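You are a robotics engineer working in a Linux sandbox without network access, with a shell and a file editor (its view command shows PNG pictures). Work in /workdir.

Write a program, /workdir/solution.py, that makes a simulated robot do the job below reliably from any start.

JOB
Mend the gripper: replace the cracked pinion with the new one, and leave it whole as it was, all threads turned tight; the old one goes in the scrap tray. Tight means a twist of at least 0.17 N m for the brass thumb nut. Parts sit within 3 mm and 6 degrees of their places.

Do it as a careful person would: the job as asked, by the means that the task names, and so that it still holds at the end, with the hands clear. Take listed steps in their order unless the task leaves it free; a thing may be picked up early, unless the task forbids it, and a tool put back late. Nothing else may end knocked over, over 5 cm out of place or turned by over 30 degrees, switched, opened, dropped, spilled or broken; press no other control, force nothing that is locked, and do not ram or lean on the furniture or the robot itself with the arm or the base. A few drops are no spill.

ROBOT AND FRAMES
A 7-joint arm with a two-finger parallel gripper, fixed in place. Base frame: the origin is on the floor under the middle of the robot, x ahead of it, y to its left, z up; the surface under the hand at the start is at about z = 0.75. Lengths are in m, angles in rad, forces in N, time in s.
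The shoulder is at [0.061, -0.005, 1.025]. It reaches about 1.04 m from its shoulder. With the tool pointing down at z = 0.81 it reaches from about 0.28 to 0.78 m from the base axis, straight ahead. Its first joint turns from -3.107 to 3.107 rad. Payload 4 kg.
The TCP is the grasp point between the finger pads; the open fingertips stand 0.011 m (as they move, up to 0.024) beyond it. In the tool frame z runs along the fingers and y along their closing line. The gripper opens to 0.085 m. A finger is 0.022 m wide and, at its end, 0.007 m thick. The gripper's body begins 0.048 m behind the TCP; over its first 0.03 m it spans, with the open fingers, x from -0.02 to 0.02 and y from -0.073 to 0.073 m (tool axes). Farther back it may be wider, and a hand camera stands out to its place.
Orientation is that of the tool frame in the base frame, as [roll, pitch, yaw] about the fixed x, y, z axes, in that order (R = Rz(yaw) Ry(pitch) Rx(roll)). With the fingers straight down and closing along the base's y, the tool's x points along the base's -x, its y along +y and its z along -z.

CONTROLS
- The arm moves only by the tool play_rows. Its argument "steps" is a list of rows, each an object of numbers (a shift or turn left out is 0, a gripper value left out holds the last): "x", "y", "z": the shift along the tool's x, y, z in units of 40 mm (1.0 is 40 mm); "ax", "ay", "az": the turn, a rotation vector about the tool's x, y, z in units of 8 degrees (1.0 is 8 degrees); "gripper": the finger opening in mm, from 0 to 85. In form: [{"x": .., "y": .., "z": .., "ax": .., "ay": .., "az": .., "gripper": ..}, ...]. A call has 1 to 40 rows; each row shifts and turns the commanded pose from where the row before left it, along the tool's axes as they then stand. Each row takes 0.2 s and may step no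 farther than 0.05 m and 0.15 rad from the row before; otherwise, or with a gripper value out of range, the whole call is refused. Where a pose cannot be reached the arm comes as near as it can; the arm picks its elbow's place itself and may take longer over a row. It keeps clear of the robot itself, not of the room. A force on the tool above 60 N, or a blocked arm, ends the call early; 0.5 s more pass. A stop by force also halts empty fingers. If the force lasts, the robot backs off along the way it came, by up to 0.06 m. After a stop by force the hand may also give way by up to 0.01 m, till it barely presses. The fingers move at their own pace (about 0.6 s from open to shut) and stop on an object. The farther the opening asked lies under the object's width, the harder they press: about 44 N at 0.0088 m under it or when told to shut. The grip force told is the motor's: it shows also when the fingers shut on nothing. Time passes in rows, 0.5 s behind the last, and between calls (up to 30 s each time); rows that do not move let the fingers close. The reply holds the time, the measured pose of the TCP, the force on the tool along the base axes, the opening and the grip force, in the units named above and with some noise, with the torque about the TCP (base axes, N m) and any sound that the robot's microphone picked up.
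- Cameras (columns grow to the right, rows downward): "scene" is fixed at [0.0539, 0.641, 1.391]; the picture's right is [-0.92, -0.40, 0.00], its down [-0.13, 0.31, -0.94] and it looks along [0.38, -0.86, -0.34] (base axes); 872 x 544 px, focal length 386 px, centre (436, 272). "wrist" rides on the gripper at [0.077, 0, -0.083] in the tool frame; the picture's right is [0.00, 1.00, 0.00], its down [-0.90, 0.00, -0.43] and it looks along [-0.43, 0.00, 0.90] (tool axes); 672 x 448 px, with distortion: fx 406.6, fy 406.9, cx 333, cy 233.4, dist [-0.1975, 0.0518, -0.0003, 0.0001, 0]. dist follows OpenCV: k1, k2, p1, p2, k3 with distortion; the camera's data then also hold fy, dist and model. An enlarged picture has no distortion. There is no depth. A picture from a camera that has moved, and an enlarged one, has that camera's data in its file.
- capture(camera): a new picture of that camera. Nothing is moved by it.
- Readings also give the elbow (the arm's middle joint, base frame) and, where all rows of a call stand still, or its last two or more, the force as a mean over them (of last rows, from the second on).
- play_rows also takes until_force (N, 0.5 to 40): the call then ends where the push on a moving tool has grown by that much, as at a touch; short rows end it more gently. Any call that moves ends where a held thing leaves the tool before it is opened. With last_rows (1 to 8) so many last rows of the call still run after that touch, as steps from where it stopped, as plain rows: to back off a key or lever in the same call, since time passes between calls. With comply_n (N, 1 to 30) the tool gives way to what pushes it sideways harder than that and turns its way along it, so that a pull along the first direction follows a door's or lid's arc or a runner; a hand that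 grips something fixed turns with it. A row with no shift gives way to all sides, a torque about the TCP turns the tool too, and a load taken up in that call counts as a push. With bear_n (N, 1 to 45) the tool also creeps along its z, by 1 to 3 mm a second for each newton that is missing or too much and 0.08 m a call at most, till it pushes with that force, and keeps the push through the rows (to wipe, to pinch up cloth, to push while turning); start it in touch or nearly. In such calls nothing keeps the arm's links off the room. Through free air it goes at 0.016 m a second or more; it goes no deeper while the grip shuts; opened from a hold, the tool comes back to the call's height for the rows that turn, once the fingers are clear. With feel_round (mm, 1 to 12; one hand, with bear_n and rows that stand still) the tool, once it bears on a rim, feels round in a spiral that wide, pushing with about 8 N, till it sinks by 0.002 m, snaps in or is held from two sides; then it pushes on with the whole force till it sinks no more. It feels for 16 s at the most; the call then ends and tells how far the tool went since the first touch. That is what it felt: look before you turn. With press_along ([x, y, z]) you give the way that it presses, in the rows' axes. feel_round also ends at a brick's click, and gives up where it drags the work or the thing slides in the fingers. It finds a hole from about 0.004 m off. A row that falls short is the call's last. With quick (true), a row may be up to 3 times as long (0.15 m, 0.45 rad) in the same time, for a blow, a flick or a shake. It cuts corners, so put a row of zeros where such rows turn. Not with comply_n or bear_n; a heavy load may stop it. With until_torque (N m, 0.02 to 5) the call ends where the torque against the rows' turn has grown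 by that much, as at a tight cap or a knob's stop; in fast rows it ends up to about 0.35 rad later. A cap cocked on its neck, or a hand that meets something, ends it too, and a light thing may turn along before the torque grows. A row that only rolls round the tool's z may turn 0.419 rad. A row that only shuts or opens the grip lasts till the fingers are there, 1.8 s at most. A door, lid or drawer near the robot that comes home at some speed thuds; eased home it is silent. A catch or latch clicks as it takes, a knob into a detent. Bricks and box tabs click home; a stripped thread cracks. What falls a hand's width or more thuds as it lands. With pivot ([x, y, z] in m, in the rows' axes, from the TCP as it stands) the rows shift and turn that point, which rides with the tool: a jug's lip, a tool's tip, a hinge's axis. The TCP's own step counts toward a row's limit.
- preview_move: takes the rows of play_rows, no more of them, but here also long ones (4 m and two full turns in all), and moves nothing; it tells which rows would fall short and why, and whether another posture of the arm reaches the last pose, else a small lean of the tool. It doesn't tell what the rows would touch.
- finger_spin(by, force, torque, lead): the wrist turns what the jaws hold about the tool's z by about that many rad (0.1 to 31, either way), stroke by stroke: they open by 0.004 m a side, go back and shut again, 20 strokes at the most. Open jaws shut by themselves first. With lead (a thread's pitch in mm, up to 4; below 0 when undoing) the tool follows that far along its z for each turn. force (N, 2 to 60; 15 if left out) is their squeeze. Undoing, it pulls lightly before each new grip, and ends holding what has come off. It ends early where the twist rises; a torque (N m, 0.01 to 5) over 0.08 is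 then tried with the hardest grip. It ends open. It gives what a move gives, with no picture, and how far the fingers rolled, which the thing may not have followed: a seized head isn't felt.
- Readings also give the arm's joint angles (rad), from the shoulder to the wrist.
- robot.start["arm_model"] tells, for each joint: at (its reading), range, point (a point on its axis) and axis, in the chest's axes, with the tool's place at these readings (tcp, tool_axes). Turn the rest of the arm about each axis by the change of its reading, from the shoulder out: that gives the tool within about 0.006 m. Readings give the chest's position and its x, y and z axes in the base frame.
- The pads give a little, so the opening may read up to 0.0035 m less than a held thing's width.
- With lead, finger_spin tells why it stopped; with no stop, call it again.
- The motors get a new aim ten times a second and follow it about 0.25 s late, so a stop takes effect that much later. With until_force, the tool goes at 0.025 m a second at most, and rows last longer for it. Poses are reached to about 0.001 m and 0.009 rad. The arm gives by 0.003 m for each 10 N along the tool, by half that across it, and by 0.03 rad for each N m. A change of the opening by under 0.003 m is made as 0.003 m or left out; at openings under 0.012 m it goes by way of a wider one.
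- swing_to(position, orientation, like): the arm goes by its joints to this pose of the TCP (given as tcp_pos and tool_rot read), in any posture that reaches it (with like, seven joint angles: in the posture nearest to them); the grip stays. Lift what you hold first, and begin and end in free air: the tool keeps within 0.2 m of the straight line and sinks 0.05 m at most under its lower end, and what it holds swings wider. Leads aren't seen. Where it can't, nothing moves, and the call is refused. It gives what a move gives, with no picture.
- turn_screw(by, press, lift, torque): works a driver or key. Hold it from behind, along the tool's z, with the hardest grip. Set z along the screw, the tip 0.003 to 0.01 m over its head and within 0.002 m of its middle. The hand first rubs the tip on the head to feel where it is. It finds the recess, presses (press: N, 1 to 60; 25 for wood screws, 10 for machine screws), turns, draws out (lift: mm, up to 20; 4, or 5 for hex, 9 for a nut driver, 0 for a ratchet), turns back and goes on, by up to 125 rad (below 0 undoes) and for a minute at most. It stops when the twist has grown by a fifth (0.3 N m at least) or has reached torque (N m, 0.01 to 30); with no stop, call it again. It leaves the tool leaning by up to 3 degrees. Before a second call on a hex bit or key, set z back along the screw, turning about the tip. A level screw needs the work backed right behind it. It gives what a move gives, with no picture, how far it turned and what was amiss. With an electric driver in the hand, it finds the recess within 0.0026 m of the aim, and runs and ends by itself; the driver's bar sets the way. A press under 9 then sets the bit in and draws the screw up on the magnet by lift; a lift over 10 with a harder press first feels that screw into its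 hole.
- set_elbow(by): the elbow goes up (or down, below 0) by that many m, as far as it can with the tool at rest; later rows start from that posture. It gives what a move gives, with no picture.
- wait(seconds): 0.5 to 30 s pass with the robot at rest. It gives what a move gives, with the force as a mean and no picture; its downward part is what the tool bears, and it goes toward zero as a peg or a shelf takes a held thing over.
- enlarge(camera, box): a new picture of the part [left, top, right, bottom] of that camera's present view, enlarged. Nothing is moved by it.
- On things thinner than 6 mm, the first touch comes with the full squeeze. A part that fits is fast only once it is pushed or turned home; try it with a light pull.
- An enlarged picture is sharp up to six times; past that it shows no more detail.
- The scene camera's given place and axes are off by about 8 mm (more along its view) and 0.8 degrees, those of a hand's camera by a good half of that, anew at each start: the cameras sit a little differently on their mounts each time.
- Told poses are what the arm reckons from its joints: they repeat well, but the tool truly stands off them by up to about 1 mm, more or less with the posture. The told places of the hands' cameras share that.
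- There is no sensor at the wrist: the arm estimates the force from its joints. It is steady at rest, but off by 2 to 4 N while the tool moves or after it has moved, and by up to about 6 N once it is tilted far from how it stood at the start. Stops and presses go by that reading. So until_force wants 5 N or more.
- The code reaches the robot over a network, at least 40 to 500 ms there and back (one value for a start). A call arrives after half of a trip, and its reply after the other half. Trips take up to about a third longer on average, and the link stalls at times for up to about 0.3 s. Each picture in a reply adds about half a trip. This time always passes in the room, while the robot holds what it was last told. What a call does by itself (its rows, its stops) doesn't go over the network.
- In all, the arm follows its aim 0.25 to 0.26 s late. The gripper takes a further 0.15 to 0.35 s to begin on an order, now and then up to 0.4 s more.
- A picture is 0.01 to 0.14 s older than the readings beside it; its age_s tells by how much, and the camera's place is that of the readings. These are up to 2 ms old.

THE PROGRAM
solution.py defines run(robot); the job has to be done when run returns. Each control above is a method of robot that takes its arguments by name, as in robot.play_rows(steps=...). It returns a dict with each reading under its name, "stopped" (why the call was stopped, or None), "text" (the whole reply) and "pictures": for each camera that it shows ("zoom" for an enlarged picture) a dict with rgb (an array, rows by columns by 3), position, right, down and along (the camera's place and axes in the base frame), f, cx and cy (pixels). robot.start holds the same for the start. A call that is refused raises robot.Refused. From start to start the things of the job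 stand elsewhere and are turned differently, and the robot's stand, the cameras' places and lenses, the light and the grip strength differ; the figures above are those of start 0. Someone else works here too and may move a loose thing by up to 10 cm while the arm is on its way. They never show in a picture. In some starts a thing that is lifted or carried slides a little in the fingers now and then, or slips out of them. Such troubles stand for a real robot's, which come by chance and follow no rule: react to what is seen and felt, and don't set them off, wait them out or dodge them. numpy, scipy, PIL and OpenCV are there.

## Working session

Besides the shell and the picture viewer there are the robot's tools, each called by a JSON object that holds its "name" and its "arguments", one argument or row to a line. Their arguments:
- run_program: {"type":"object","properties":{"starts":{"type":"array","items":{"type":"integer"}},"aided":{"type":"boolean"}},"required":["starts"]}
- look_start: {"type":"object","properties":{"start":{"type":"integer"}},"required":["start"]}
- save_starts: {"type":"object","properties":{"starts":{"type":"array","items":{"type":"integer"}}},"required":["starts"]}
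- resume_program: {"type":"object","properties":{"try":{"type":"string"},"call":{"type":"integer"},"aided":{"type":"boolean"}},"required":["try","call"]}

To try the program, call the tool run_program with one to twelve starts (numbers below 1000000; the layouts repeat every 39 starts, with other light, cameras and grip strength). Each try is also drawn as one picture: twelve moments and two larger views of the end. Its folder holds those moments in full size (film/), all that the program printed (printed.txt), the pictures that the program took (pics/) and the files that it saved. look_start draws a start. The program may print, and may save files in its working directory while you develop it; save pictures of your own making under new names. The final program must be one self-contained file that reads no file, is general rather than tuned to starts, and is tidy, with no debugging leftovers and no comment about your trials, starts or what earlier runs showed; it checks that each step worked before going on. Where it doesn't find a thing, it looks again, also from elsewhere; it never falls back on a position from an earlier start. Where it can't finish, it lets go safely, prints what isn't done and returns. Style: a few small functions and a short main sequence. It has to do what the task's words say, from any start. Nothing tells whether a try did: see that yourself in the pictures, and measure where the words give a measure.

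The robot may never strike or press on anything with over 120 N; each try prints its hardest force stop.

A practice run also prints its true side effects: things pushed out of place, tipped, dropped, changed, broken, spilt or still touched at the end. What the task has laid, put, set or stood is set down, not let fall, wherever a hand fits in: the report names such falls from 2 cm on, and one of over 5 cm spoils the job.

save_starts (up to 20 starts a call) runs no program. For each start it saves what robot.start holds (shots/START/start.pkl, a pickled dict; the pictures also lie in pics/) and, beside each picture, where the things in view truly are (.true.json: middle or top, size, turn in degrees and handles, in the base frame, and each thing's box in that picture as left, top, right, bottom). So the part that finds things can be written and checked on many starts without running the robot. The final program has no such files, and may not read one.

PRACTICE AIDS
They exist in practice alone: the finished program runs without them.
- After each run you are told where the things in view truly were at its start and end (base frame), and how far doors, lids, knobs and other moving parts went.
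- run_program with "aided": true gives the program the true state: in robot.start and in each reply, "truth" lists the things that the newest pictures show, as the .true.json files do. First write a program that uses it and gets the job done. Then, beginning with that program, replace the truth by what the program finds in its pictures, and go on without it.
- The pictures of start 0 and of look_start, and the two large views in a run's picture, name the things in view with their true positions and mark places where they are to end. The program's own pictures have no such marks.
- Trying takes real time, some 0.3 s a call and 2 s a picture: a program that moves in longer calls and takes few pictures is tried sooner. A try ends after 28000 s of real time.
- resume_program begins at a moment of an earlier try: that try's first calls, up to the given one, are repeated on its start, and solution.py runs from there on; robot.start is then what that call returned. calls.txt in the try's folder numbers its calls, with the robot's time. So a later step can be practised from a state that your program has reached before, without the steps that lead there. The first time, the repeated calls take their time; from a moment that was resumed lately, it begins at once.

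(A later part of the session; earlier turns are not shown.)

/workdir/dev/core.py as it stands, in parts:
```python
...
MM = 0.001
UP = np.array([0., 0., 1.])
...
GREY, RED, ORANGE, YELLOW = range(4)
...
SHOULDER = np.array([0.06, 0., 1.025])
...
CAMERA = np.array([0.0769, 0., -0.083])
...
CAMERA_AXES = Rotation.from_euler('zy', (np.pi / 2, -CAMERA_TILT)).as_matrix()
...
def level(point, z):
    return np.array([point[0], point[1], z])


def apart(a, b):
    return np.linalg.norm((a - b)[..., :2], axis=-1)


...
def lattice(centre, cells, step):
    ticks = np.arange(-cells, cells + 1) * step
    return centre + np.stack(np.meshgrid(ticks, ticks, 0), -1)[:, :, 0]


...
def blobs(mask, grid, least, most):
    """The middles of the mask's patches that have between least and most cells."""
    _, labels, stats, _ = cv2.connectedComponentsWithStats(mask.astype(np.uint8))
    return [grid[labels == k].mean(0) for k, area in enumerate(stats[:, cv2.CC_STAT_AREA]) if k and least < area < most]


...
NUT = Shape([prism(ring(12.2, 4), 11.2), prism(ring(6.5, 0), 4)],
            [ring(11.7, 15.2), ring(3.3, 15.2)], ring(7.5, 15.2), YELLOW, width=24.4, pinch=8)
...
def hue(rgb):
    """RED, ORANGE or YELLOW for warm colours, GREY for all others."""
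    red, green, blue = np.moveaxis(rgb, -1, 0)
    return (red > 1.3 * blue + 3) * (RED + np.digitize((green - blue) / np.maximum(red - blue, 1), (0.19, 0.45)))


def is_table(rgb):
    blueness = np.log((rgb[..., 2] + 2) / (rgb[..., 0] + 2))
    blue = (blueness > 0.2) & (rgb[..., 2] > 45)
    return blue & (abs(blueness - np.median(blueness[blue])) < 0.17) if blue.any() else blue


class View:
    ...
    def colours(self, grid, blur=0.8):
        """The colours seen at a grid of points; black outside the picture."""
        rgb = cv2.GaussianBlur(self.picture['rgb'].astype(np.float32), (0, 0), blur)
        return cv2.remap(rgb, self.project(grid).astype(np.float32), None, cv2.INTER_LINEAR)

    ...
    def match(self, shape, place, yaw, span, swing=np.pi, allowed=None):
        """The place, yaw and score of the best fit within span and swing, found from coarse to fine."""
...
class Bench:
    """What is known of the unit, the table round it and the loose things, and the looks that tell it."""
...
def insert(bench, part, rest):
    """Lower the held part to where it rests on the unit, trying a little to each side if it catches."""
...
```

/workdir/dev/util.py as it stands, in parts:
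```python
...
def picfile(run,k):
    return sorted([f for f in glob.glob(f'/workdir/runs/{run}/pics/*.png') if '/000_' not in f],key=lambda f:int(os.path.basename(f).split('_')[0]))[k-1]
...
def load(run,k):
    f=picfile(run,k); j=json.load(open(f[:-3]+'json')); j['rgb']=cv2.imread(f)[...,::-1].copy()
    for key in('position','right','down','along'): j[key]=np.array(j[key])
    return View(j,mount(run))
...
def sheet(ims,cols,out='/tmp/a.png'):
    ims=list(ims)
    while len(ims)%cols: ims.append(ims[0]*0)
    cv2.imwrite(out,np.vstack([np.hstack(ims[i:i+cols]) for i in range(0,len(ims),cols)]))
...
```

{"name": "run_program", "arguments": {
  "starts": [179,180,181,1207,3318,5562,7741,20913,48806,91377,305124,777001]
}}

```text
start 179: the program ran to its end; ended at 1269 s after 465 calls; force stops 0; side effects: none; picture: runs/038_start179/film.png
truly, at the start (base frame, m): new pinion middle [0.401, -0.391, 0.761], turned 114.0 degrees; gripper cover middle [0.612, -0.385, 0.834], turned -135.0 degrees; gripper finger middle [0.585, -0.412, 0.861], turned -135.0 degrees; brass thumb nut middle [0.668, -0.329, 0.832], turned -135.0 degrees; gripper finger middle [0.638, -0.359, 0.861], turned 45.0 degrees; brass thumb nut middle [0.555, -0.442, 0.832], turned -135.0 degrees; scrap tray top [0.46, -0.613, 0.754], turned -100.0 degrees
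truly, at the end (base frame, m): jaw rack middle [0.599, -0.386, 0.823], turned -135.0 degrees; gripper cover middle [0.612, -0.385, 0.834], turned -135.0 degrees; gripper finger middle [0.586, -0.412, 0.861], turned -135.0 degrees; brass thumb nut middle [0.668, -0.329, 0.832], turned -170.0 degrees; gripper finger middle [0.637, -0.359, 0.861], turned 45.0 degrees; brass thumb nut middle [0.555, -0.442, 0.832], turned -171.0 degrees; cracked pinion middle [0.456, -0.606, 0.765], turned -135.0 degrees; scrap tray top [0.46, -0.613, 0.754], turned -100.0 degrees; leaflet middle [0.806, -0.516, 0.883], turned -131.0 degrees; scrap tray middle [0.46, -0.613, 0.763], turned -100.0 degrees
The gripper is mended.

start 180: the program ran to its end; ended at 1232 s after 490 calls; force stops 0; side effects: none; picture: runs/038_start180/film.png
truly, at the start (base frame, m): new pinion middle [0.342, -0.499, 0.761], turned -23.0 degrees; gripper cover middle [0.576, -0.421, 0.834], turned -135.0 degrees; gripper finger middle [0.55, -0.447, 0.861], turned -135.0 degrees; brass thumb nut middle [0.633, -0.364, 0.832], turned -135.0 degrees; gripper finger middle [0.602, -0.395, 0.861], turned 45.0 degrees; brass thumb nut middle [0.52, -0.477, 0.832], turned -135.0 degrees; scrap tray top [0.367, -0.677, 0.754], turned -101.0 degrees
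truly, at the end (base frame, m): jaw rack middle [0.564, -0.421, 0.823], turned -135.0 degrees; gripper cover middle [0.577, -0.42, 0.834], turned -135.0 degrees; gripper finger middle [0.55, -0.447, 0.861], turned -135.0 degrees; brass thumb nut middle [0.633, -0.364, 0.832], turned -173.0 degrees; gripper finger middle [0.602, -0.394, 0.861], turned 45.0 degrees; brass thumb nut middle [0.52, -0.477, 0.832], turned -176.0 degrees; cracked pinion middle [0.368, -0.655, 0.765], turned -135.0 degrees; scrap tray top [0.367, -0.677, 0.754], turned -101.0 degrees; leaflet middle [0.792, -0.605, 0.883], turned -129.0 degrees; scrap tray middle [0.367, -0.677, 0.763], turned -101.0 degrees
Trying again: the thumb nut slipped.
The gripper is mended.

start 181: the program ran to its end; ended at 1068 s after 440 calls; force stops 0; side effects: none; picture: runs/038_start181/film.png
truly, at the start (base frame, m): new pinion middle [0.508, -0.269, 0.761], turned 50.0 degrees; gripper cover middle [0.541, -0.385, 0.834], turned -135.0 degrees; gripper finger middle [0.515, -0.412, 0.861], turned -135.0 degrees; brass thumb nut middle [0.597, -0.329, 0.832], turned -135.0 degrees; gripper finger middle [0.567, -0.359, 0.861], turned 45.0 degrees; brass thumb nut middle [0.484, -0.442, 0.832], turned -135.0 degrees; scrap tray top [0.365, -0.485, 0.754], turned 145.0 degrees
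truly, at the end (base frame, m): jaw rack middle [0.529, -0.386, 0.823], turned -135.0 degrees; gripper cover middle [0.541, -0.386, 0.834], turned -135.0 degrees; gripper finger middle [0.515, -0.412, 0.861], turned -135.0 degrees; brass thumb nut middle [0.597, -0.329, 0.832], turned -164.0 degrees; gripper finger middle [0.567, -0.359, 0.861], turned 45.0 degrees; brass thumb nut middle [0.484, -0.442, 0.832], turned -164.0 degrees; cracked pinion middle [0.367, -0.487, 0.765], turned -135.0 degrees; scrap tray top [0.365, -0.485, 0.754], turned 145.0 degrees; scrap tray middle [0.365, -0.485, 0.763], turned 145.0 degrees; leaflet middle [0.628, -0.651, 0.883], turned -139.0 degrees
The gripper is mended.

start 1207: the program ran to its end; ended at 1176 s after 458 calls; force stops 0; side effects: none; picture: runs/038_start1207/film.png
truly, at the start (base frame, m): new pinion middle [0.749, -0.262, 0.761], turned 74.0 degrees; gripper cover middle [0.647, -0.35, 0.834], turned -135.0 degrees; gripper finger middle [0.621, -0.376, 0.861], turned -135.0 degrees; brass thumb nut middle [0.704, -0.293, 0.832], turned -135.0 degrees; gripper finger middle [0.673, -0.324, 0.861], turned 45.0 degrees; brass thumb nut middle [0.59, -0.407, 0.832], turned -135.0 degrees; scrap tray top [0.571, -0.485, 0.754], turned 35.0 degrees
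truly, at the end (base frame, m): jaw rack middle [0.634, -0.351, 0.823], turned -135.0 degrees; gripper cover middle [0.647, -0.351, 0.834], turned -135.0 degrees; gripper finger middle [0.621, -0.377, 0.861], turned -135.0 degrees; brass thumb nut middle [0.704, -0.293, 0.832], turned -170.0 degrees; gripper finger middle [0.674, -0.324, 0.861], turned 45.0 degrees; brass thumb nut middle [0.59, -0.407, 0.832], turned -165.0 degrees; cracked pinion middle [0.573, -0.485, 0.765], turned -135.0 degrees; scrap tray top [0.571, -0.485, 0.754], turned 35.0 degrees; scrap tray middle [0.571, -0.485, 0.763], turned 35.0 degrees; leaflet middle [0.812, -0.612, 0.883], turned -137.0 degrees
Trying again: the cover was not gripped.
The gripper is mended.

start 3318: the program ran to its end; ended at 1253 s after 516 calls; force stops 0; side effects: none; picture: runs/038_start3318/film.png
truly, at the start (base frame, m): new pinion middle [0.382, -0.447, 0.761], turned 16.0 degrees; gripper cover middle [0.506, -0.35, 0.834], turned -135.0 degrees; gripper finger middle [0.479, -0.376, 0.861], turned -135.0 degrees; brass thumb nut middle [0.562, -0.294, 0.832], turned -135.0 degrees; gripper finger middle [0.532, -0.324, 0.861], turned 45.0 degrees; brass thumb nut middle [0.449, -0.407, 0.832], turned -135.0 degrees; scrap tray top [0.236, -0.472, 0.754], turned -175.0 degrees; leaflet middle [0.698, -0.487, 0.883], turned -149.0 degrees; scrap tray middle [0.236, -0.472, 0.763], turned -175.0 degrees
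truly, at the end (base frame, m): jaw rack middle [0.493, -0.351, 0.823], turned -135.0 degrees; gripper cover middle [0.506, -0.35, 0.834], turned -135.0 degrees; gripper finger middle [0.479, -0.377, 0.861], turned -135.0 degrees; brass thumb nut middle [0.562, -0.294, 0.832], turned -153.0 degrees; gripper finger middle [0.533, -0.323, 0.861], turned 45.0 degrees; brass thumb nut middle [0.449, -0.407, 0.832], turned -174.0 degrees; cracked pinion middle [0.238, -0.474, 0.765], turned -135.0 degrees; scrap tray top [0.236, -0.472, 0.754], turned -175.0 degrees; leaflet middle [0.698, -0.487, 0.883], turned -149.0 degrees; scrap tray middle [0.236, -0.472, 0.763], turned -175.0 degrees
Trying again: the thumb nut slipped.
Trying again: the thumb nut does not stand where it was put.
The gripper is mended.

start 5562: the program ran to its end; ended at 1156 s after 490 calls; force stops 0; side effects: none; picture: runs/038_start5562/film.png
truly, at the start (base frame, m): new pinion middle [0.342, -0.499, 0.761], turned -23.0 degrees; gripper cover middle [0.576, -0.421, 0.834], turned -135.0 degrees; gripper finger middle [0.55, -0.447, 0.861], turned -135.0 degrees; brass thumb nut middle [0.633, -0.364, 0.832], turned -135.0 degrees; gripper finger middle [0.602, -0.395, 0.861], turned 45.0 degrees; brass thumb nut middle [0.52, -0.477, 0.832], turned -135.0 degrees; scrap tray top [0.367, -0.677, 0.754], turned -101.0 degrees
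truly, at the end (base frame, m): jaw rack middle [0.563, -0.42, 0.823], turned -135.0 degrees; gripper cover middle [0.576, -0.421, 0.834], turned -135.0 degrees; gripper finger middle [0.55, -0.447, 0.861], turned -135.0 degrees; brass thumb nut middle [0.633, -0.364, 0.832], turned -170.0 degrees; gripper finger middle [0.603, -0.395, 0.861], turned 45.0 degrees; brass thumb nut middle [0.52, -0.477, 0.832], turned -153.0 degrees; cracked pinion middle [0.369, -0.654, 0.765], turned -135.0 degrees; scrap tray top [0.367, -0.677, 0.754], turned -101.0 degrees; leaflet middle [0.792, -0.605, 0.883], turned -129.0 degrees; scrap tray middle [0.367, -0.677, 0.763], turned -101.0 degrees
Trying again: the new pinion was not gripped.
The gripper is mended.

start 7741: the program ran to its end; ended at 1057 s after 444 calls; force stops 0; side effects: none; picture: runs/038_start7741/film.png
truly, at the start (base frame, m): jaw rack middle [0.493, -0.35, 0.823], turned -135.0 degrees; new pinion middle [0.349, -0.529, 0.761], turned 139.0 degrees; gripper cover middle [0.506, -0.35, 0.834], turned -135.0 degrees; gripper finger middle [0.479, -0.376, 0.861], turned -135.0 degrees; brass thumb nut middle [0.562, -0.294, 0.832], turned -135.0 degrees; gripper finger middle [0.532, -0.324, 0.861], turned 45.0 degrees; brass thumb nut middle [0.449, -0.407, 0.832], turned -135.0 degrees; scrap tray top [0.279, -0.417, 0.754], turned 169.0 degrees; scrap tray middle [0.279, -0.417, 0.763], turned 169.0 degrees
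truly, at the end (base frame, m): jaw rack middle [0.493, -0.35, 0.823], turned -134.0 degrees; gripper cover middle [0.506, -0.35, 0.834], turned -135.0 degrees; gripper finger middle [0.48, -0.377, 0.861], turned -135.0 degrees; brass thumb nut middle [0.562, -0.294, 0.832], turned 179.0 degrees; gripper finger middle [0.532, -0.324, 0.861], turned 45.0 degrees; brass thumb nut middle [0.449, -0.407, 0.832], turned -169.0 degrees; cracked pinion middle [0.28, -0.418, 0.765], turned -135.0 degrees; scrap tray top [0.279, -0.417, 0.754], turned 169.0 degrees; leaflet middle [0.653, -0.504, 0.883], turned -120.0 degrees; scrap tray middle [0.279, -0.417, 0.763], turned 169.0 degrees
The gripper is mended.

start 20913: the program ran to its end; ended at 1283 s after 557 calls; force stops 0; side effects: none; picture: runs/038_start20913/film.png
truly, at the start (base frame, m): new pinion middle [0.618, -0.456, 0.761], turned -135.0 degrees; gripper cover middle [0.647, -0.35, 0.834], turned -135.0 degrees; gripper finger middle [0.621, -0.376, 0.861], turned -135.0 degrees; brass thumb nut middle [0.704, -0.294, 0.832], turned -135.0 degrees; gripper finger middle [0.673, -0.324, 0.861], turned 45.0 degrees; brass thumb nut middle [0.59, -0.407, 0.832], turned -135.0 degrees; scrap tray top [0.464, -0.471, 0.754], turned 19.0 degrees
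truly, at the end (base frame, m): jaw rack middle [0.634, -0.351, 0.823], turned -135.0 degrees; gripper cover middle [0.647, -0.35, 0.834], turned -135.0 degrees; gripper finger middle [0.621, -0.377, 0.861], turned -135.0 degrees; brass thumb nut middle [0.704, -0.294, 0.832], turned -179.0 degrees; gripper finger middle [0.673, -0.323, 0.861], turned 45.0 degrees; brass thumb nut middle [0.59, -0.407, 0.832], turned -167.0 degrees; cracked pinion middle [0.466, -0.471, 0.765], turned -135.0 degrees; scrap tray top [0.464, -0.471, 0.754], turned 19.0 degrees; scrap tray middle [0.464, -0.471, 0.763], turned 19.0 degrees; leaflet middle [0.829, -0.578, 0.883], turned -130.0 degrees
Trying again: the finger does not go on.
Trying again: the finger does not go on.
The gripper is mended.

start 48806: the program ran to its end; ended at 1082 s after 437 calls; force stops 0; side effects: none; picture: runs/038_start48806/film.png
truly, at the start (base frame, m): new pinion middle [0.447, -0.609, 0.761], turned 129.0 degrees; gripper cover middle [0.576, -0.421, 0.834], turned -135.0 degrees; gripper finger middle [0.55, -0.447, 0.861], turned -135.0 degrees; brass thumb nut middle [0.633, -0.364, 0.832], turned -135.0 degrees; gripper finger middle [0.602, -0.395, 0.861], turned 45.0 degrees; brass thumb nut middle [0.52, -0.477, 0.832], turned -135.0 degrees; scrap tray top [0.34, -0.547, 0.754], turned -62.0 degrees
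truly, at the end (base frame, m): jaw rack middle [0.564, -0.42, 0.823], turned -135.0 degrees; gripper cover middle [0.577, -0.421, 0.834], turned -135.0 degrees; gripper finger middle [0.55, -0.447, 0.861], turned -135.0 degrees; brass thumb nut middle [0.633, -0.364, 0.832], turned -171.0 degrees; gripper finger middle [0.603, -0.395, 0.861], turned 45.0 degrees; brass thumb nut middle [0.52, -0.477, 0.832], turned -166.0 degrees; cracked pinion middle [0.342, -0.546, 0.765], turned -135.0 degrees; scrap tray top [0.34, -0.547, 0.754], turned -62.0 degrees; leaflet middle [0.709, -0.658, 0.883], turned -147.0 degrees; scrap tray middle [0.34, -0.547, 0.763], turned -62.0 degrees
The gripper is mended.

start 91377: the program ran to its end; ended at 1182 s after 502 calls; force stops 0; side effects: none; picture: runs/038_start91377/film.png
truly, at the start (base frame, m): new pinion middle [0.466, -0.409, 0.761], turned 53.0 degrees; gripper cover middle [0.541, -0.315, 0.834], turned -135.0 degrees; gripper finger middle [0.515, -0.341, 0.861], turned -135.0 degrees; brass thumb nut middle [0.598, -0.258, 0.832], turned -135.0 degrees; gripper finger middle [0.567, -0.289, 0.861], turned 45.0 degrees; brass thumb nut middle [0.484, -0.371, 0.832], turned -135.0 degrees; scrap tray top [0.312, -0.483, 0.754], turned -141.0 degrees; scrap tray middle [0.312, -0.483, 0.763], turned -141.0 degrees
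truly, at the end (base frame, m): jaw rack middle [0.528, -0.314, 0.823], turned -135.0 degrees; gripper cover middle [0.541, -0.314, 0.834], turned -135.0 degrees; gripper finger middle [0.515, -0.341, 0.861], turned -135.0 degrees; brass thumb nut middle [0.598, -0.258, 0.832], turned -170.0 degrees; gripper finger middle [0.567, -0.289, 0.861], turned 45.0 degrees; brass thumb nut middle [0.484, -0.371, 0.832], turned -164.0 degrees; cracked pinion middle [0.314, -0.483, 0.765], turned -135.0 degrees; scrap tray top [0.312, -0.483, 0.754], turned -141.0 degrees; leaflet middle [0.76, -0.434, 0.883], turned -156.0 degrees; scrap tray middle [0.312, -0.483, 0.763], turned -141.0 degrees
Trying again: the cover slipped.
Trying again: the cover slipped.
The gripper is mended.

start 305124: the program ran to its end; ended at 1425 s after 557 calls; force stops 0; side effects: none; picture: runs/038_start305124/film.png
truly, at the start (base frame, m): new pinion middle [0.705, -0.265, 0.761], turned 66.0 degrees; gripper cover middle [0.612, -0.385, 0.834], turned -135.0 degrees; gripper finger middle [0.585, -0.412, 0.861], turned -135.0 degrees; brass thumb nut middle [0.668, -0.329, 0.832], turned -135.0 degrees; gripper finger middle [0.638, -0.359, 0.861], turned 45.0 degrees; brass thumb nut middle [0.555, -0.442, 0.832], turned -135.0 degrees; scrap tray top [0.483, -0.585, 0.754], turned -167.0 degrees
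truly, at the end (base frame, m): jaw rack middle [0.599, -0.386, 0.823], turned -135.0 degrees; gripper cover middle [0.612, -0.386, 0.834], turned -135.0 degrees; gripper finger middle [0.585, -0.412, 0.861], turned -135.0 degrees; brass thumb nut middle [0.668, -0.329, 0.832], turned -168.0 degrees; gripper finger middle [0.637, -0.359, 0.861], turned 45.0 degrees; brass thumb nut middle [0.555, -0.442, 0.832], turned -179.0 degrees; cracked pinion middle [0.484, -0.586, 0.765], turned -133.0 degrees; scrap tray top [0.483, -0.585, 0.754], turned -167.0 degrees; leaflet middle [0.744, -0.634, 0.883], turned -141.0 degrees; scrap tray middle [0.483, -0.585, 0.763], turned -167.0 degrees
Trying again: the cover slipped.
Trying again: the cover was not gripped.
Trying again: the finger does not go on.
The gripper is mended.

start 777001: the program ran to its end; ended at 1086 s after 449 calls; force stops 0; side effects: none; picture: runs/038_start777001/film.png
truly, at the start (base frame, m): new pinion middle [0.461, -0.416, 0.761], turned 14.0 degrees; gripper cover middle [0.576, -0.35, 0.834], turned -135.0 degrees; gripper finger middle [0.55, -0.376, 0.861], turned -135.0 degrees; brass thumb nut middle [0.633, -0.294, 0.832], turned -135.0 degrees; gripper finger middle [0.602, -0.324, 0.861], turned 45.0 degrees; brass thumb nut middle [0.52, -0.407, 0.832], turned -135.0 degrees; scrap tray top [0.337, -0.464, 0.754], turned 47.0 degrees; scrap tray middle [0.337, -0.464, 0.763], turned 47.0 degrees
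truly, at the end (base frame, m): jaw rack middle [0.563, -0.35, 0.823], turned -135.0 degrees; gripper cover middle [0.577, -0.35, 0.834], turned -135.0 degrees; gripper finger middle [0.549, -0.377, 0.861], turned -135.0 degrees; brass thumb nut middle [0.633, -0.294, 0.832], turned -167.0 degrees; gripper finger middle [0.603, -0.324, 0.861], turned 45.0 degrees; brass thumb nut middle [0.52, -0.407, 0.832], turned -164.0 degrees; cracked pinion middle [0.337, -0.464, 0.765], turned -135.0 degrees; scrap tray top [0.337, -0.464, 0.754], turned 47.0 degrees; leaflet middle [0.77, -0.543, 0.883], turned -123.0 degrees; scrap tray middle [0.337, -0.464, 0.763], turned 47.0 degrees
The gripper is mended.
```

```bash
cd /workdir; head -c 600 runs/038_start20913/calls.txt; echo ...; grep -h finger_spin runs/038_start20913/calls.txt | cut -c1-300; ls runs/038_start20913/pics | wc -l; ls runs/038_start20913/pics | tail -4; cat dev/util.py
```

```text
1 8.6 s swing_to
2 10.6 s play_rows
3 11.3 s play_rows
4 11.4 s capture
5 13.6 s play_rows
6 14.4 s play_rows
7 14.5 s capture
8 14.6 s enlarge
9 14.8 s enlarge
10 16.2 s play_rows
11 19.6 s play_rows
12 19.7 s enlarge
13 22.8 s play_rows
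14 22.8 s enlarge
15 24.4 s play_rows
16 30.9 s play_rows
17 31.0 s enlarge
18 34.1 s play_rows
19 34.2 s enlarge
20 35.6 s play_rows
21 37.8 s play_rows
22 37.9 s enlarge
23 44.6 s play_rows
24 44.9 s enlarge
25 48.5 s play_rows
26 50.1 s play_rows
27 50.1 s capture
28 53.0 s play_rows
29 53.8 s play_rows
30 53.9 s capture
31 56.3 s play_rows
32 57.1 s play_...
358 838.0 s finger_spin
359 850.1 s finger_spin
391 996.2 s finger_spin
392 1013.8 s finger_spin
148
596_zoom.json
596_zoom.png
614_zoom.json
614_zoom.png
import sys,glob,pickle,time,json,re,os; sys.path.insert(0,'/workdir/dev')
from core import *
np.set_printoptions(precision=1,suppress=True,linewidth=200)
def picfile(run,k):
    return sorted([f for f in glob.glob(f'/workdir/runs/{run}/pics/*.png') if '/000_' not in f],key=lambda f:int(os.path.basename(f).split('_')[0]))[k-1]
def mount(run):
    return np.array(eval(re.findall(r'mount (\[.*?\])',open(f'/workdir/runs/{run}/log.txt').read())[-1]))*MM
def load(run,k):
    f=picfile(run,k); j=json.load(open(f[:-3]+'json')); j['rgb']=cv2.imread(f)[...,::-1].copy()
    for key in('position','right','down','along'): j[key]=np.array(j[key])
    return View(j,mount(run))
def overlay(v,shape,p,yaw,txt,size=420,zoom=0.65):
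    P=shape.points[::4]@about_z(yaw).T+p
    px=v.project(P); c=(px.min(0)+px.max(0))/2; h=(px.max(0)-px.min(0)).max()*zoom; k=size/2/h
    im=cv2.warpAffine((255*(v.picture['rgb'][...,::-1]/255)**0.7).astype(np.uint8),np.array([[k,0,size/2-k*c[0]],[0,k,size/2-k*c[1]]]),(size,size),flags=cv2.INTER_CUBIC)
    for q in (px-c)*k+size/2: cv2.circle(im,(int(q[0]*16),int(q[1]*16)),8,(0,255,0),-1,cv2.LINE_8,4)
    im=im[::-1,::-1].copy()
    cv2.putText(im,txt,(3,14),0,0.45,(0,255,255),1); return im
def sheet(ims,cols,out='/tmp/a.png'):
    ims=list(ims)
    while len(ims)%cols: ims.append(ims[0]*0)
    cv2.imwrite(out,np.vstack([np.hstack(ims[i:i+cols]) for i in range(0,len(ims),cols)]))
if __name__=='__main__':
    # util.py cols scale run:k,k,k ...
    ims=[]; sc=float(sys.argv[2])
    for a in sys.argv[3:]:
        run,ks=a.split(':')
        for k in ks.split(','):
            im=cv2.resize(cv2.imread(picfile(run,int(k)))[::-1,::-1],(int(672*sc),int(448*sc)),interpolation=cv2.INTER_AREA)
            cv2.putText(im,f'{run}:{k}',(3,14),0,0.45,(0,255,255),1); ims.append(im)
    sheet(ims,int(sys.argv[1]))
def matches(run,name,span=None):
    out=[];k=0
    for l in open(f'/workdir/runs/{run}/log.txt'):
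        m=re.search(r' pic (\d+)',l)
        if m: k=int(m[1])
        m=re.match(r' +match (.*) score ([-\d.]+) \[(.*?)\] ([-\d.]+) moved \[(.*?)\] span (\d+)',l)
        if m and name in m[1] and (span is None or int(m[6])==span):
            p=np.array(m[3].split(),float)*MM; mv=np.r_[np.array(m[5].split(),float),0]*MM
            out.append((k,float(m[2]),p,np.radians(float(m[4])),p-mv))
    return out
def drop(tag,run='017'):
    s,k=tag.split('.'); return pickle.load(open(f'/workdir/runs/{run}_start{s}/drop{k}.pkl','rb'))
TOPPLED='3.1 12.1 12.12 36.2 5.11 12.11 15.9 5.7 15.8 18.6 18.7 3.7 15.5 3.3 4.4'.split()
```

```bash
cd /workdir && cat > dev/inner.py <<'E'
import sys; sys.path.insert(0,'/workdir/dev')
from util import *
ims=[]
for d in sorted(glob.glob(f'/workdir/runs/{sys.argv[1]}_*')):
    fs=sorted(glob.glob(d+'/pics/*_zoom.json'),key=lambda f:int(os.path.basename(f).split('_')[0]))
    def hit(f,z):
        j=json.load(open(f)); h,w=cv2.imread(f[:-4]+'png').shape[:2]
        r=np.array(j['along'])+np.array(j['right'])*(w/2-j['cx'])/j['f']+np.array(j['down'])*(h/2-j['cy'])/j['f']
        p=np.array(j['position']); return p+r*(z-p[2])/r[2]
    c=(hit(fs[0],0.839)+hit(fs[1],0.839))/2
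    near=[f for f in fs if apart(hit(f,0.83),c)<0.015]
    for f in near[-2:]:
        im=cv2.resize(cv2.imread(f[:-4]+'png')[::-1,::-1],(210,140),interpolation=cv2.INTER_AREA)
        cv2.putText(im,d.split('start')[1],(3,14),0,0.45,(0,0,255),1); ims.append(im)
sheet(ims,6)
E
python3 dev/inner.py 038
```

```text
(no output)
```

View /tmp/a.png

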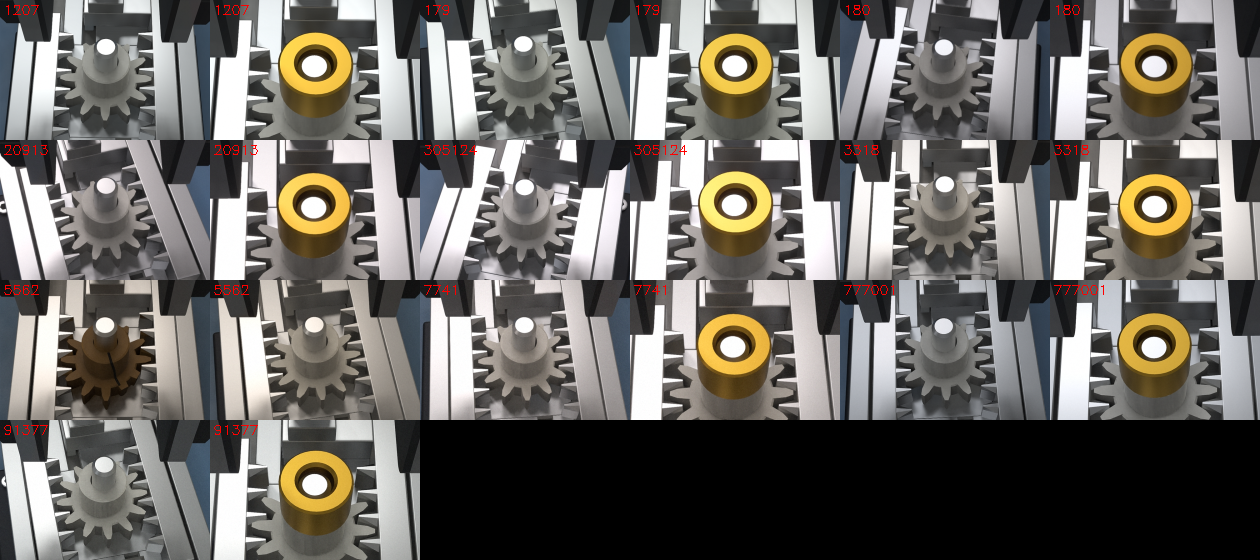

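```bash
cd /workdir && sed -i 's/<0.015\]/<0.026]/' dev/inner.py && sed -i "s/^    fs=sorted/    if sys.argv[2:] and d.split('start')[1] not in sys.argv[2:]: continue\n    fs=sorted/" dev/inner.py && python3 dev/inner.py 038 181 48806 5562; for d in runs/038_*; do echo -n "$(grep -c finger_spin $d/calls.txt) "; done
```

```text
4 4 4 4 4 4 4 4 4 4 4 4 
```

View /tmp/a.png

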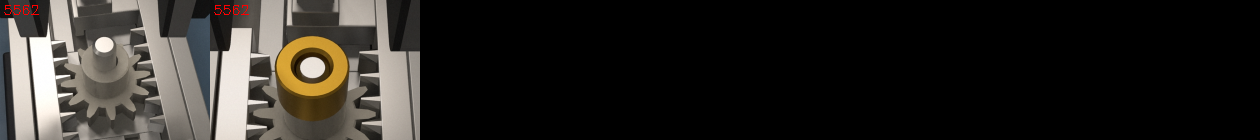

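```bash
cd /workdir && sed "s/^    c=(hit.*/    c=np.array({'181':[0.541,-0.385,0],'48806':[0.576,-0.421,0]}[d.split('start')[1]])/" dev/inner.py > /tmp/inner2.py && python3 /tmp/inner2.py 038 181 48806; python3 - <<'E'
import sys; sys.path.insert(0,'/workdir/dev')
from util import *
a=cv2.imread('/tmp/a.png')
ims=[cv2.resize(cv2.imread(picfile(f'038_start{s}',k))[::-1,::-1],(210,140),interpolation=cv2.INTER_AREA) for s in (181,48806) for k in (1,2,3)]
cv2.imwrite('/tmp/a.png',np.vstack([a,np.hstack(ims)]))
E
```

```text
(no output)
```

View /tmp/a.png

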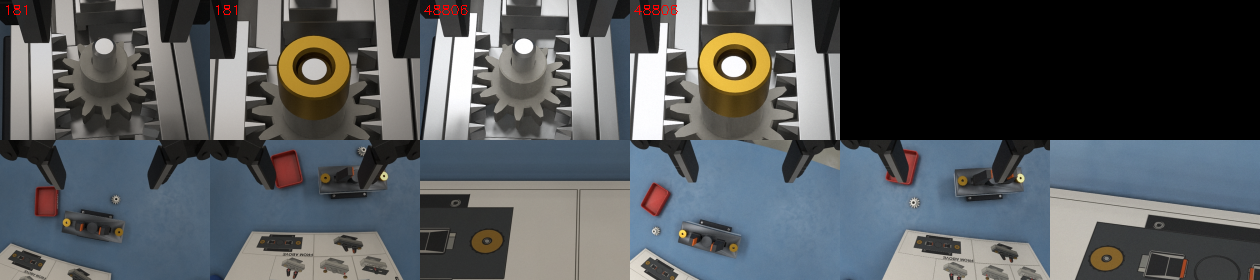

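```bash
cd /workdir && python3 - <<'E'
import re,glob
for f in sorted(glob.glob('runs/0[23]*/log.txt')):
    sc=[]; out=[]
    for l in open(f):
        m=re.match(r' +match nut score ([-\d.]+)',l)
        if m: sc.append(m[1])
        if l.startswith('== calibrated'):
            if 'False' in l: out.append(sc)
            else:
                if out: print(f[5:-8],out,'real',sc[:2])
                break
            sc=[]
E
cat > dev/t14.py <<'E'
import sys; sys.path.insert(0,'/workdir/dev')
from util import *
seen=set(); R=[];F=[]
for d in sorted(glob.glob('/workdir/runs/0[23]*'))[::-1]:
    run=os.path.basename(d); s=run.split('start')[1]
    if s in seen or not open(d+'/calls.txt').readline().endswith('swing_to\n'): continue
    try: v=load(run,1)
    except Exception: continue
    if 'wrist' not in picfile(run,1): continue
    seen.add(s)
E
grep -n "def load" -A4 dev/util.py >/dev/null; sed -i "s/    return View(j,mount(run))/    return View(j,mount(run) if m is None else m)/; s/def load(run,k):/def load(run,k,m=None):/" dev/util.py
sed -i 's/load(run,1)/load(run,1,np.zeros(6))/' dev/t14.py; cat >> dev/t14.py <<'E'
    grid=lattice(level(v.eye,Bench.NUT_TOP),200,2*MM); out=[]
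    for a,b in combinations(blobs(hue(v.colours(grid))==YELLOW,grid,50,250),2):
        if abs(apart(a,b)-0.16)<0.012:
            sc=[v.match(NUT,p-NUT.height*UP,0,0.006)[2] for p in (a,b)]
            c=(a+b)/2; tb=is_table(v.colours(grid))[abs(apart(grid,c)-0.11)<0.01].mean()
            out.append((round(apart(c,SHOULDER),2),round(min(sc),2),round(tb,2)))
    out=[tuple(map(float,o)) for o in out]
    if len(out)!=1: print(run,out)
    else: R.append(out[0])
print(len(R),np.min(R,0)*100,np.max(R,0)*100)
E
python3 dev/t14.py
```

```text
021_start12 [['0.83', '-0.06']] real ['0.87', '0.83']
022_start12 [['0.82', '-0.08']] real ['0.87', '0.83']
033_start144 [['-0.25']] real ['0.88', '0.86']
037_start12 [['0.83', '-0.06']] real ['0.87', '0.83']
038_start48806 [(0.73, 0.28, 0.5), (0.73, 0.19, 0.37), (0.66, 0.73, 1.0)]
038_start181 [(0.69, 0.16, 0.35), (0.62, 0.7, 0.95)]
037_start12 [(0.69, 0.19, 0.43), (0.62, 0.72, 1.0)]
033_start144 [(0.74, 0.31, 0.29), (0.67, 0.74, 0.99)]
031_start21 []
028_start61 []
025_start45 []
65 [56.  9. 50.] [ 69.  79. 100.]
```

```bash
cd /workdir && sed -i 's/    if len(out)!=1: print/    if len(out)==1 and out[0][1]<0.6: print("low",run,out)\n    if len(out)!=1: print/' dev/t14.py && python3 dev/t14.py | grep low; python3 - <<'E'
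import sys; sys.path.insert(0,'/workdir/dev')
from util import *
for k in 1,2:
    v=load('025_start45',k,np.zeros(6)); grid=lattice(level(v.eye,Bench.NUT_TOP),200,2*MM)
    _,l,st,ce=cv2.connectedComponentsWithStats((hue(v.colours(grid))==YELLOW).astype(np.uint8))
    print([(int(a),(grid[l==i].mean(0)[:2]*1000).round().tolist()) for i,a in enumerate(st[:,4]) if i and a>15])
E
grep calibrated runs/025_start45/log.txt | cut -c1-140; python3 dev/util.py 2 0.8 025_start45:1,2
```

```text
low 036_start198 [(0.57, 0.11, 0.69)]
low 036_start163 [(0.63, 0.35, 0.8)]
low 035_start1 [(0.58, 0.09, 0.5)]
low 033_start145 [(0.66, 0.16, 0.8)]
low 025_start71 [(0.66, 0.3, 0.85)]
[(46, [560.0, -596.0]), (156, [455.0, -409.0]), (45, [574.0, -289.0])]
[(45, [505.0, -660.0]), (25, [571.0, -584.0]), (136, [452.0, -409.0]), (147, [567.0, -296.0])]
== calibrated True mount [0.03, 1.71, 7.87, -3.2, 0.51, -5.91] centre [506.12, -350.46, 750.0] yaw 45.05 bias [0.2 0.9 0.1]
```

View /tmp/a.png

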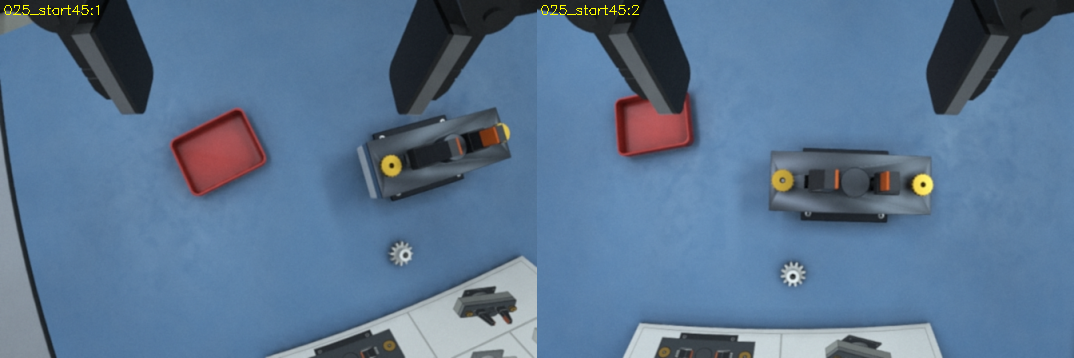

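```bash
cd /workdir && python3 - <<'E'
import sys; sys.path.insert(0,'/workdir/dev')
from util import *
for run,n in ('038_start20913',12),('038_start305124',9):
    N=len([f for f in glob.glob(f'runs/{run}/pics/*.png') if '/000_' not in f]); print(run)
    for k in range(N-n+1,N+1):
        v=load(run,k,np.zeros(6)); print(' ',k,(v.eye-v.axes@CAMERA_AXES.T@CAMERA)*1000)
E
```

```text
038_start20913
  61 [ 674.1 -324.   938.2]
  62 [ 618.3 -210.   862.5]
  63 [ 616.5 -209.9  864.1]
  64 [ 673.3 -324.1  938.2]
  65 [ 618.4 -209.5  861.7]
  66 [ 617.7 -211.1  872.4]
  67 [ 674.4 -322.3  937.2]
  68 [ 616.9 -210.   861.9]
  69 [ 674.3 -322.8  937.2]
  70 [ 620.3 -376.8  937.1]
  71 [ 507.1 -318.9  861.6]
  72 [ 620.2 -377.3  937.8]
038_start305124
  73 [ 639.6 -359.4  939.1]
  74 [ 582.9 -246.9  861.6]
  75 [ 582.5 -246.3  873.8]
  76 [ 640.1 -360.   937.5]
  77 [ 584.4 -246.2  862.4]
  78 [ 639.3 -359.2  938.2]
  79 [ 585.9 -413.2  937.8]
  80 [ 473.3 -355.4  862. ]
  81 [ 586.  -412.9  937.3]
```

```bash
cd /workdir && python3 - <<'E'
import re,glob,collections,numpy as np
S=collections.defaultdict(list); sn=[]
for f in sorted(glob.glob('runs/03[367]_*/log.txt')+glob.glob('runs/025_*/log.txt')):
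    cur=None
    for l in open(f):
        if l.startswith('== insert'): cur=[]; S[l[10:].strip()].append(cur)
        elif l.startswith('=='): cur=None
        m=re.match(r'\d+ play \d+ 8 t .*? e \[(.*?)\]',l)
        if m and cur is not None: cur.append(round(float(m[1].split()[2])-8,1))
        m=re.match(r'\d+ play \d+ 25 t .*? e \[(.*?)\]',l)
        if m: sn.append(round(float(m[1].split()[2])-15,1))
for k,v in S.items():
    last=[c[-1] for c in v if c and c[-1]<3]
    print(k,len(v),'final gap',np.percentile(last,[0,10,50,90,100]).round(1),'multi',[c for c in v if len(c)>1][:8])
print('snap',np.percentile(sn,[0,10,50,90,100]))
E
```

```text
new pinion 48 final gap [-2.4  0.2  0.4  0.7  0.8] multi [[30.7, 0.7], [30.5, 0.6], [31.1, 31.2, 0.8], [9.6, 9.7, 9.7, 8.9, 8.4, 30.6, 0.3], [31.3, 0.5], [31.2, 0.3], [31.7, 0.2]]
bush 49 final gap [-0.5  0.3  0.5  0.6  0.8] multi [[9.2, 0.7], [9.2, 0.4], [7.9, 0.4], [9.7, 0.8]]
cover 48 final gap [0.  0.2 0.5 0.7 0.8] multi [[10.1, 3.4, 3.1, 3.0, 3.0, 11.5, 15.8]]
thumb nut 94 final gap [-0.1  0.2  0.5  0.8  2.1] multi []
finger 96 final gap [-0.4  0.7  0.9  1.   2.9] multi [[4.8, 5.0, 4.9, 4.8, 4.8, 4.7, 17.0], [3.0, 2.9], [11.8, 1.0], [11.8, 0.8], [10.7, 0.5], [20.7, 9.3, 20.0, 20.4, 9.1, 20.2, 9.2], [11.4, 0.7], [12.3, 0.9]]
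snap [-0.8 -0.6 -0.4 -0.2  1.7]
```

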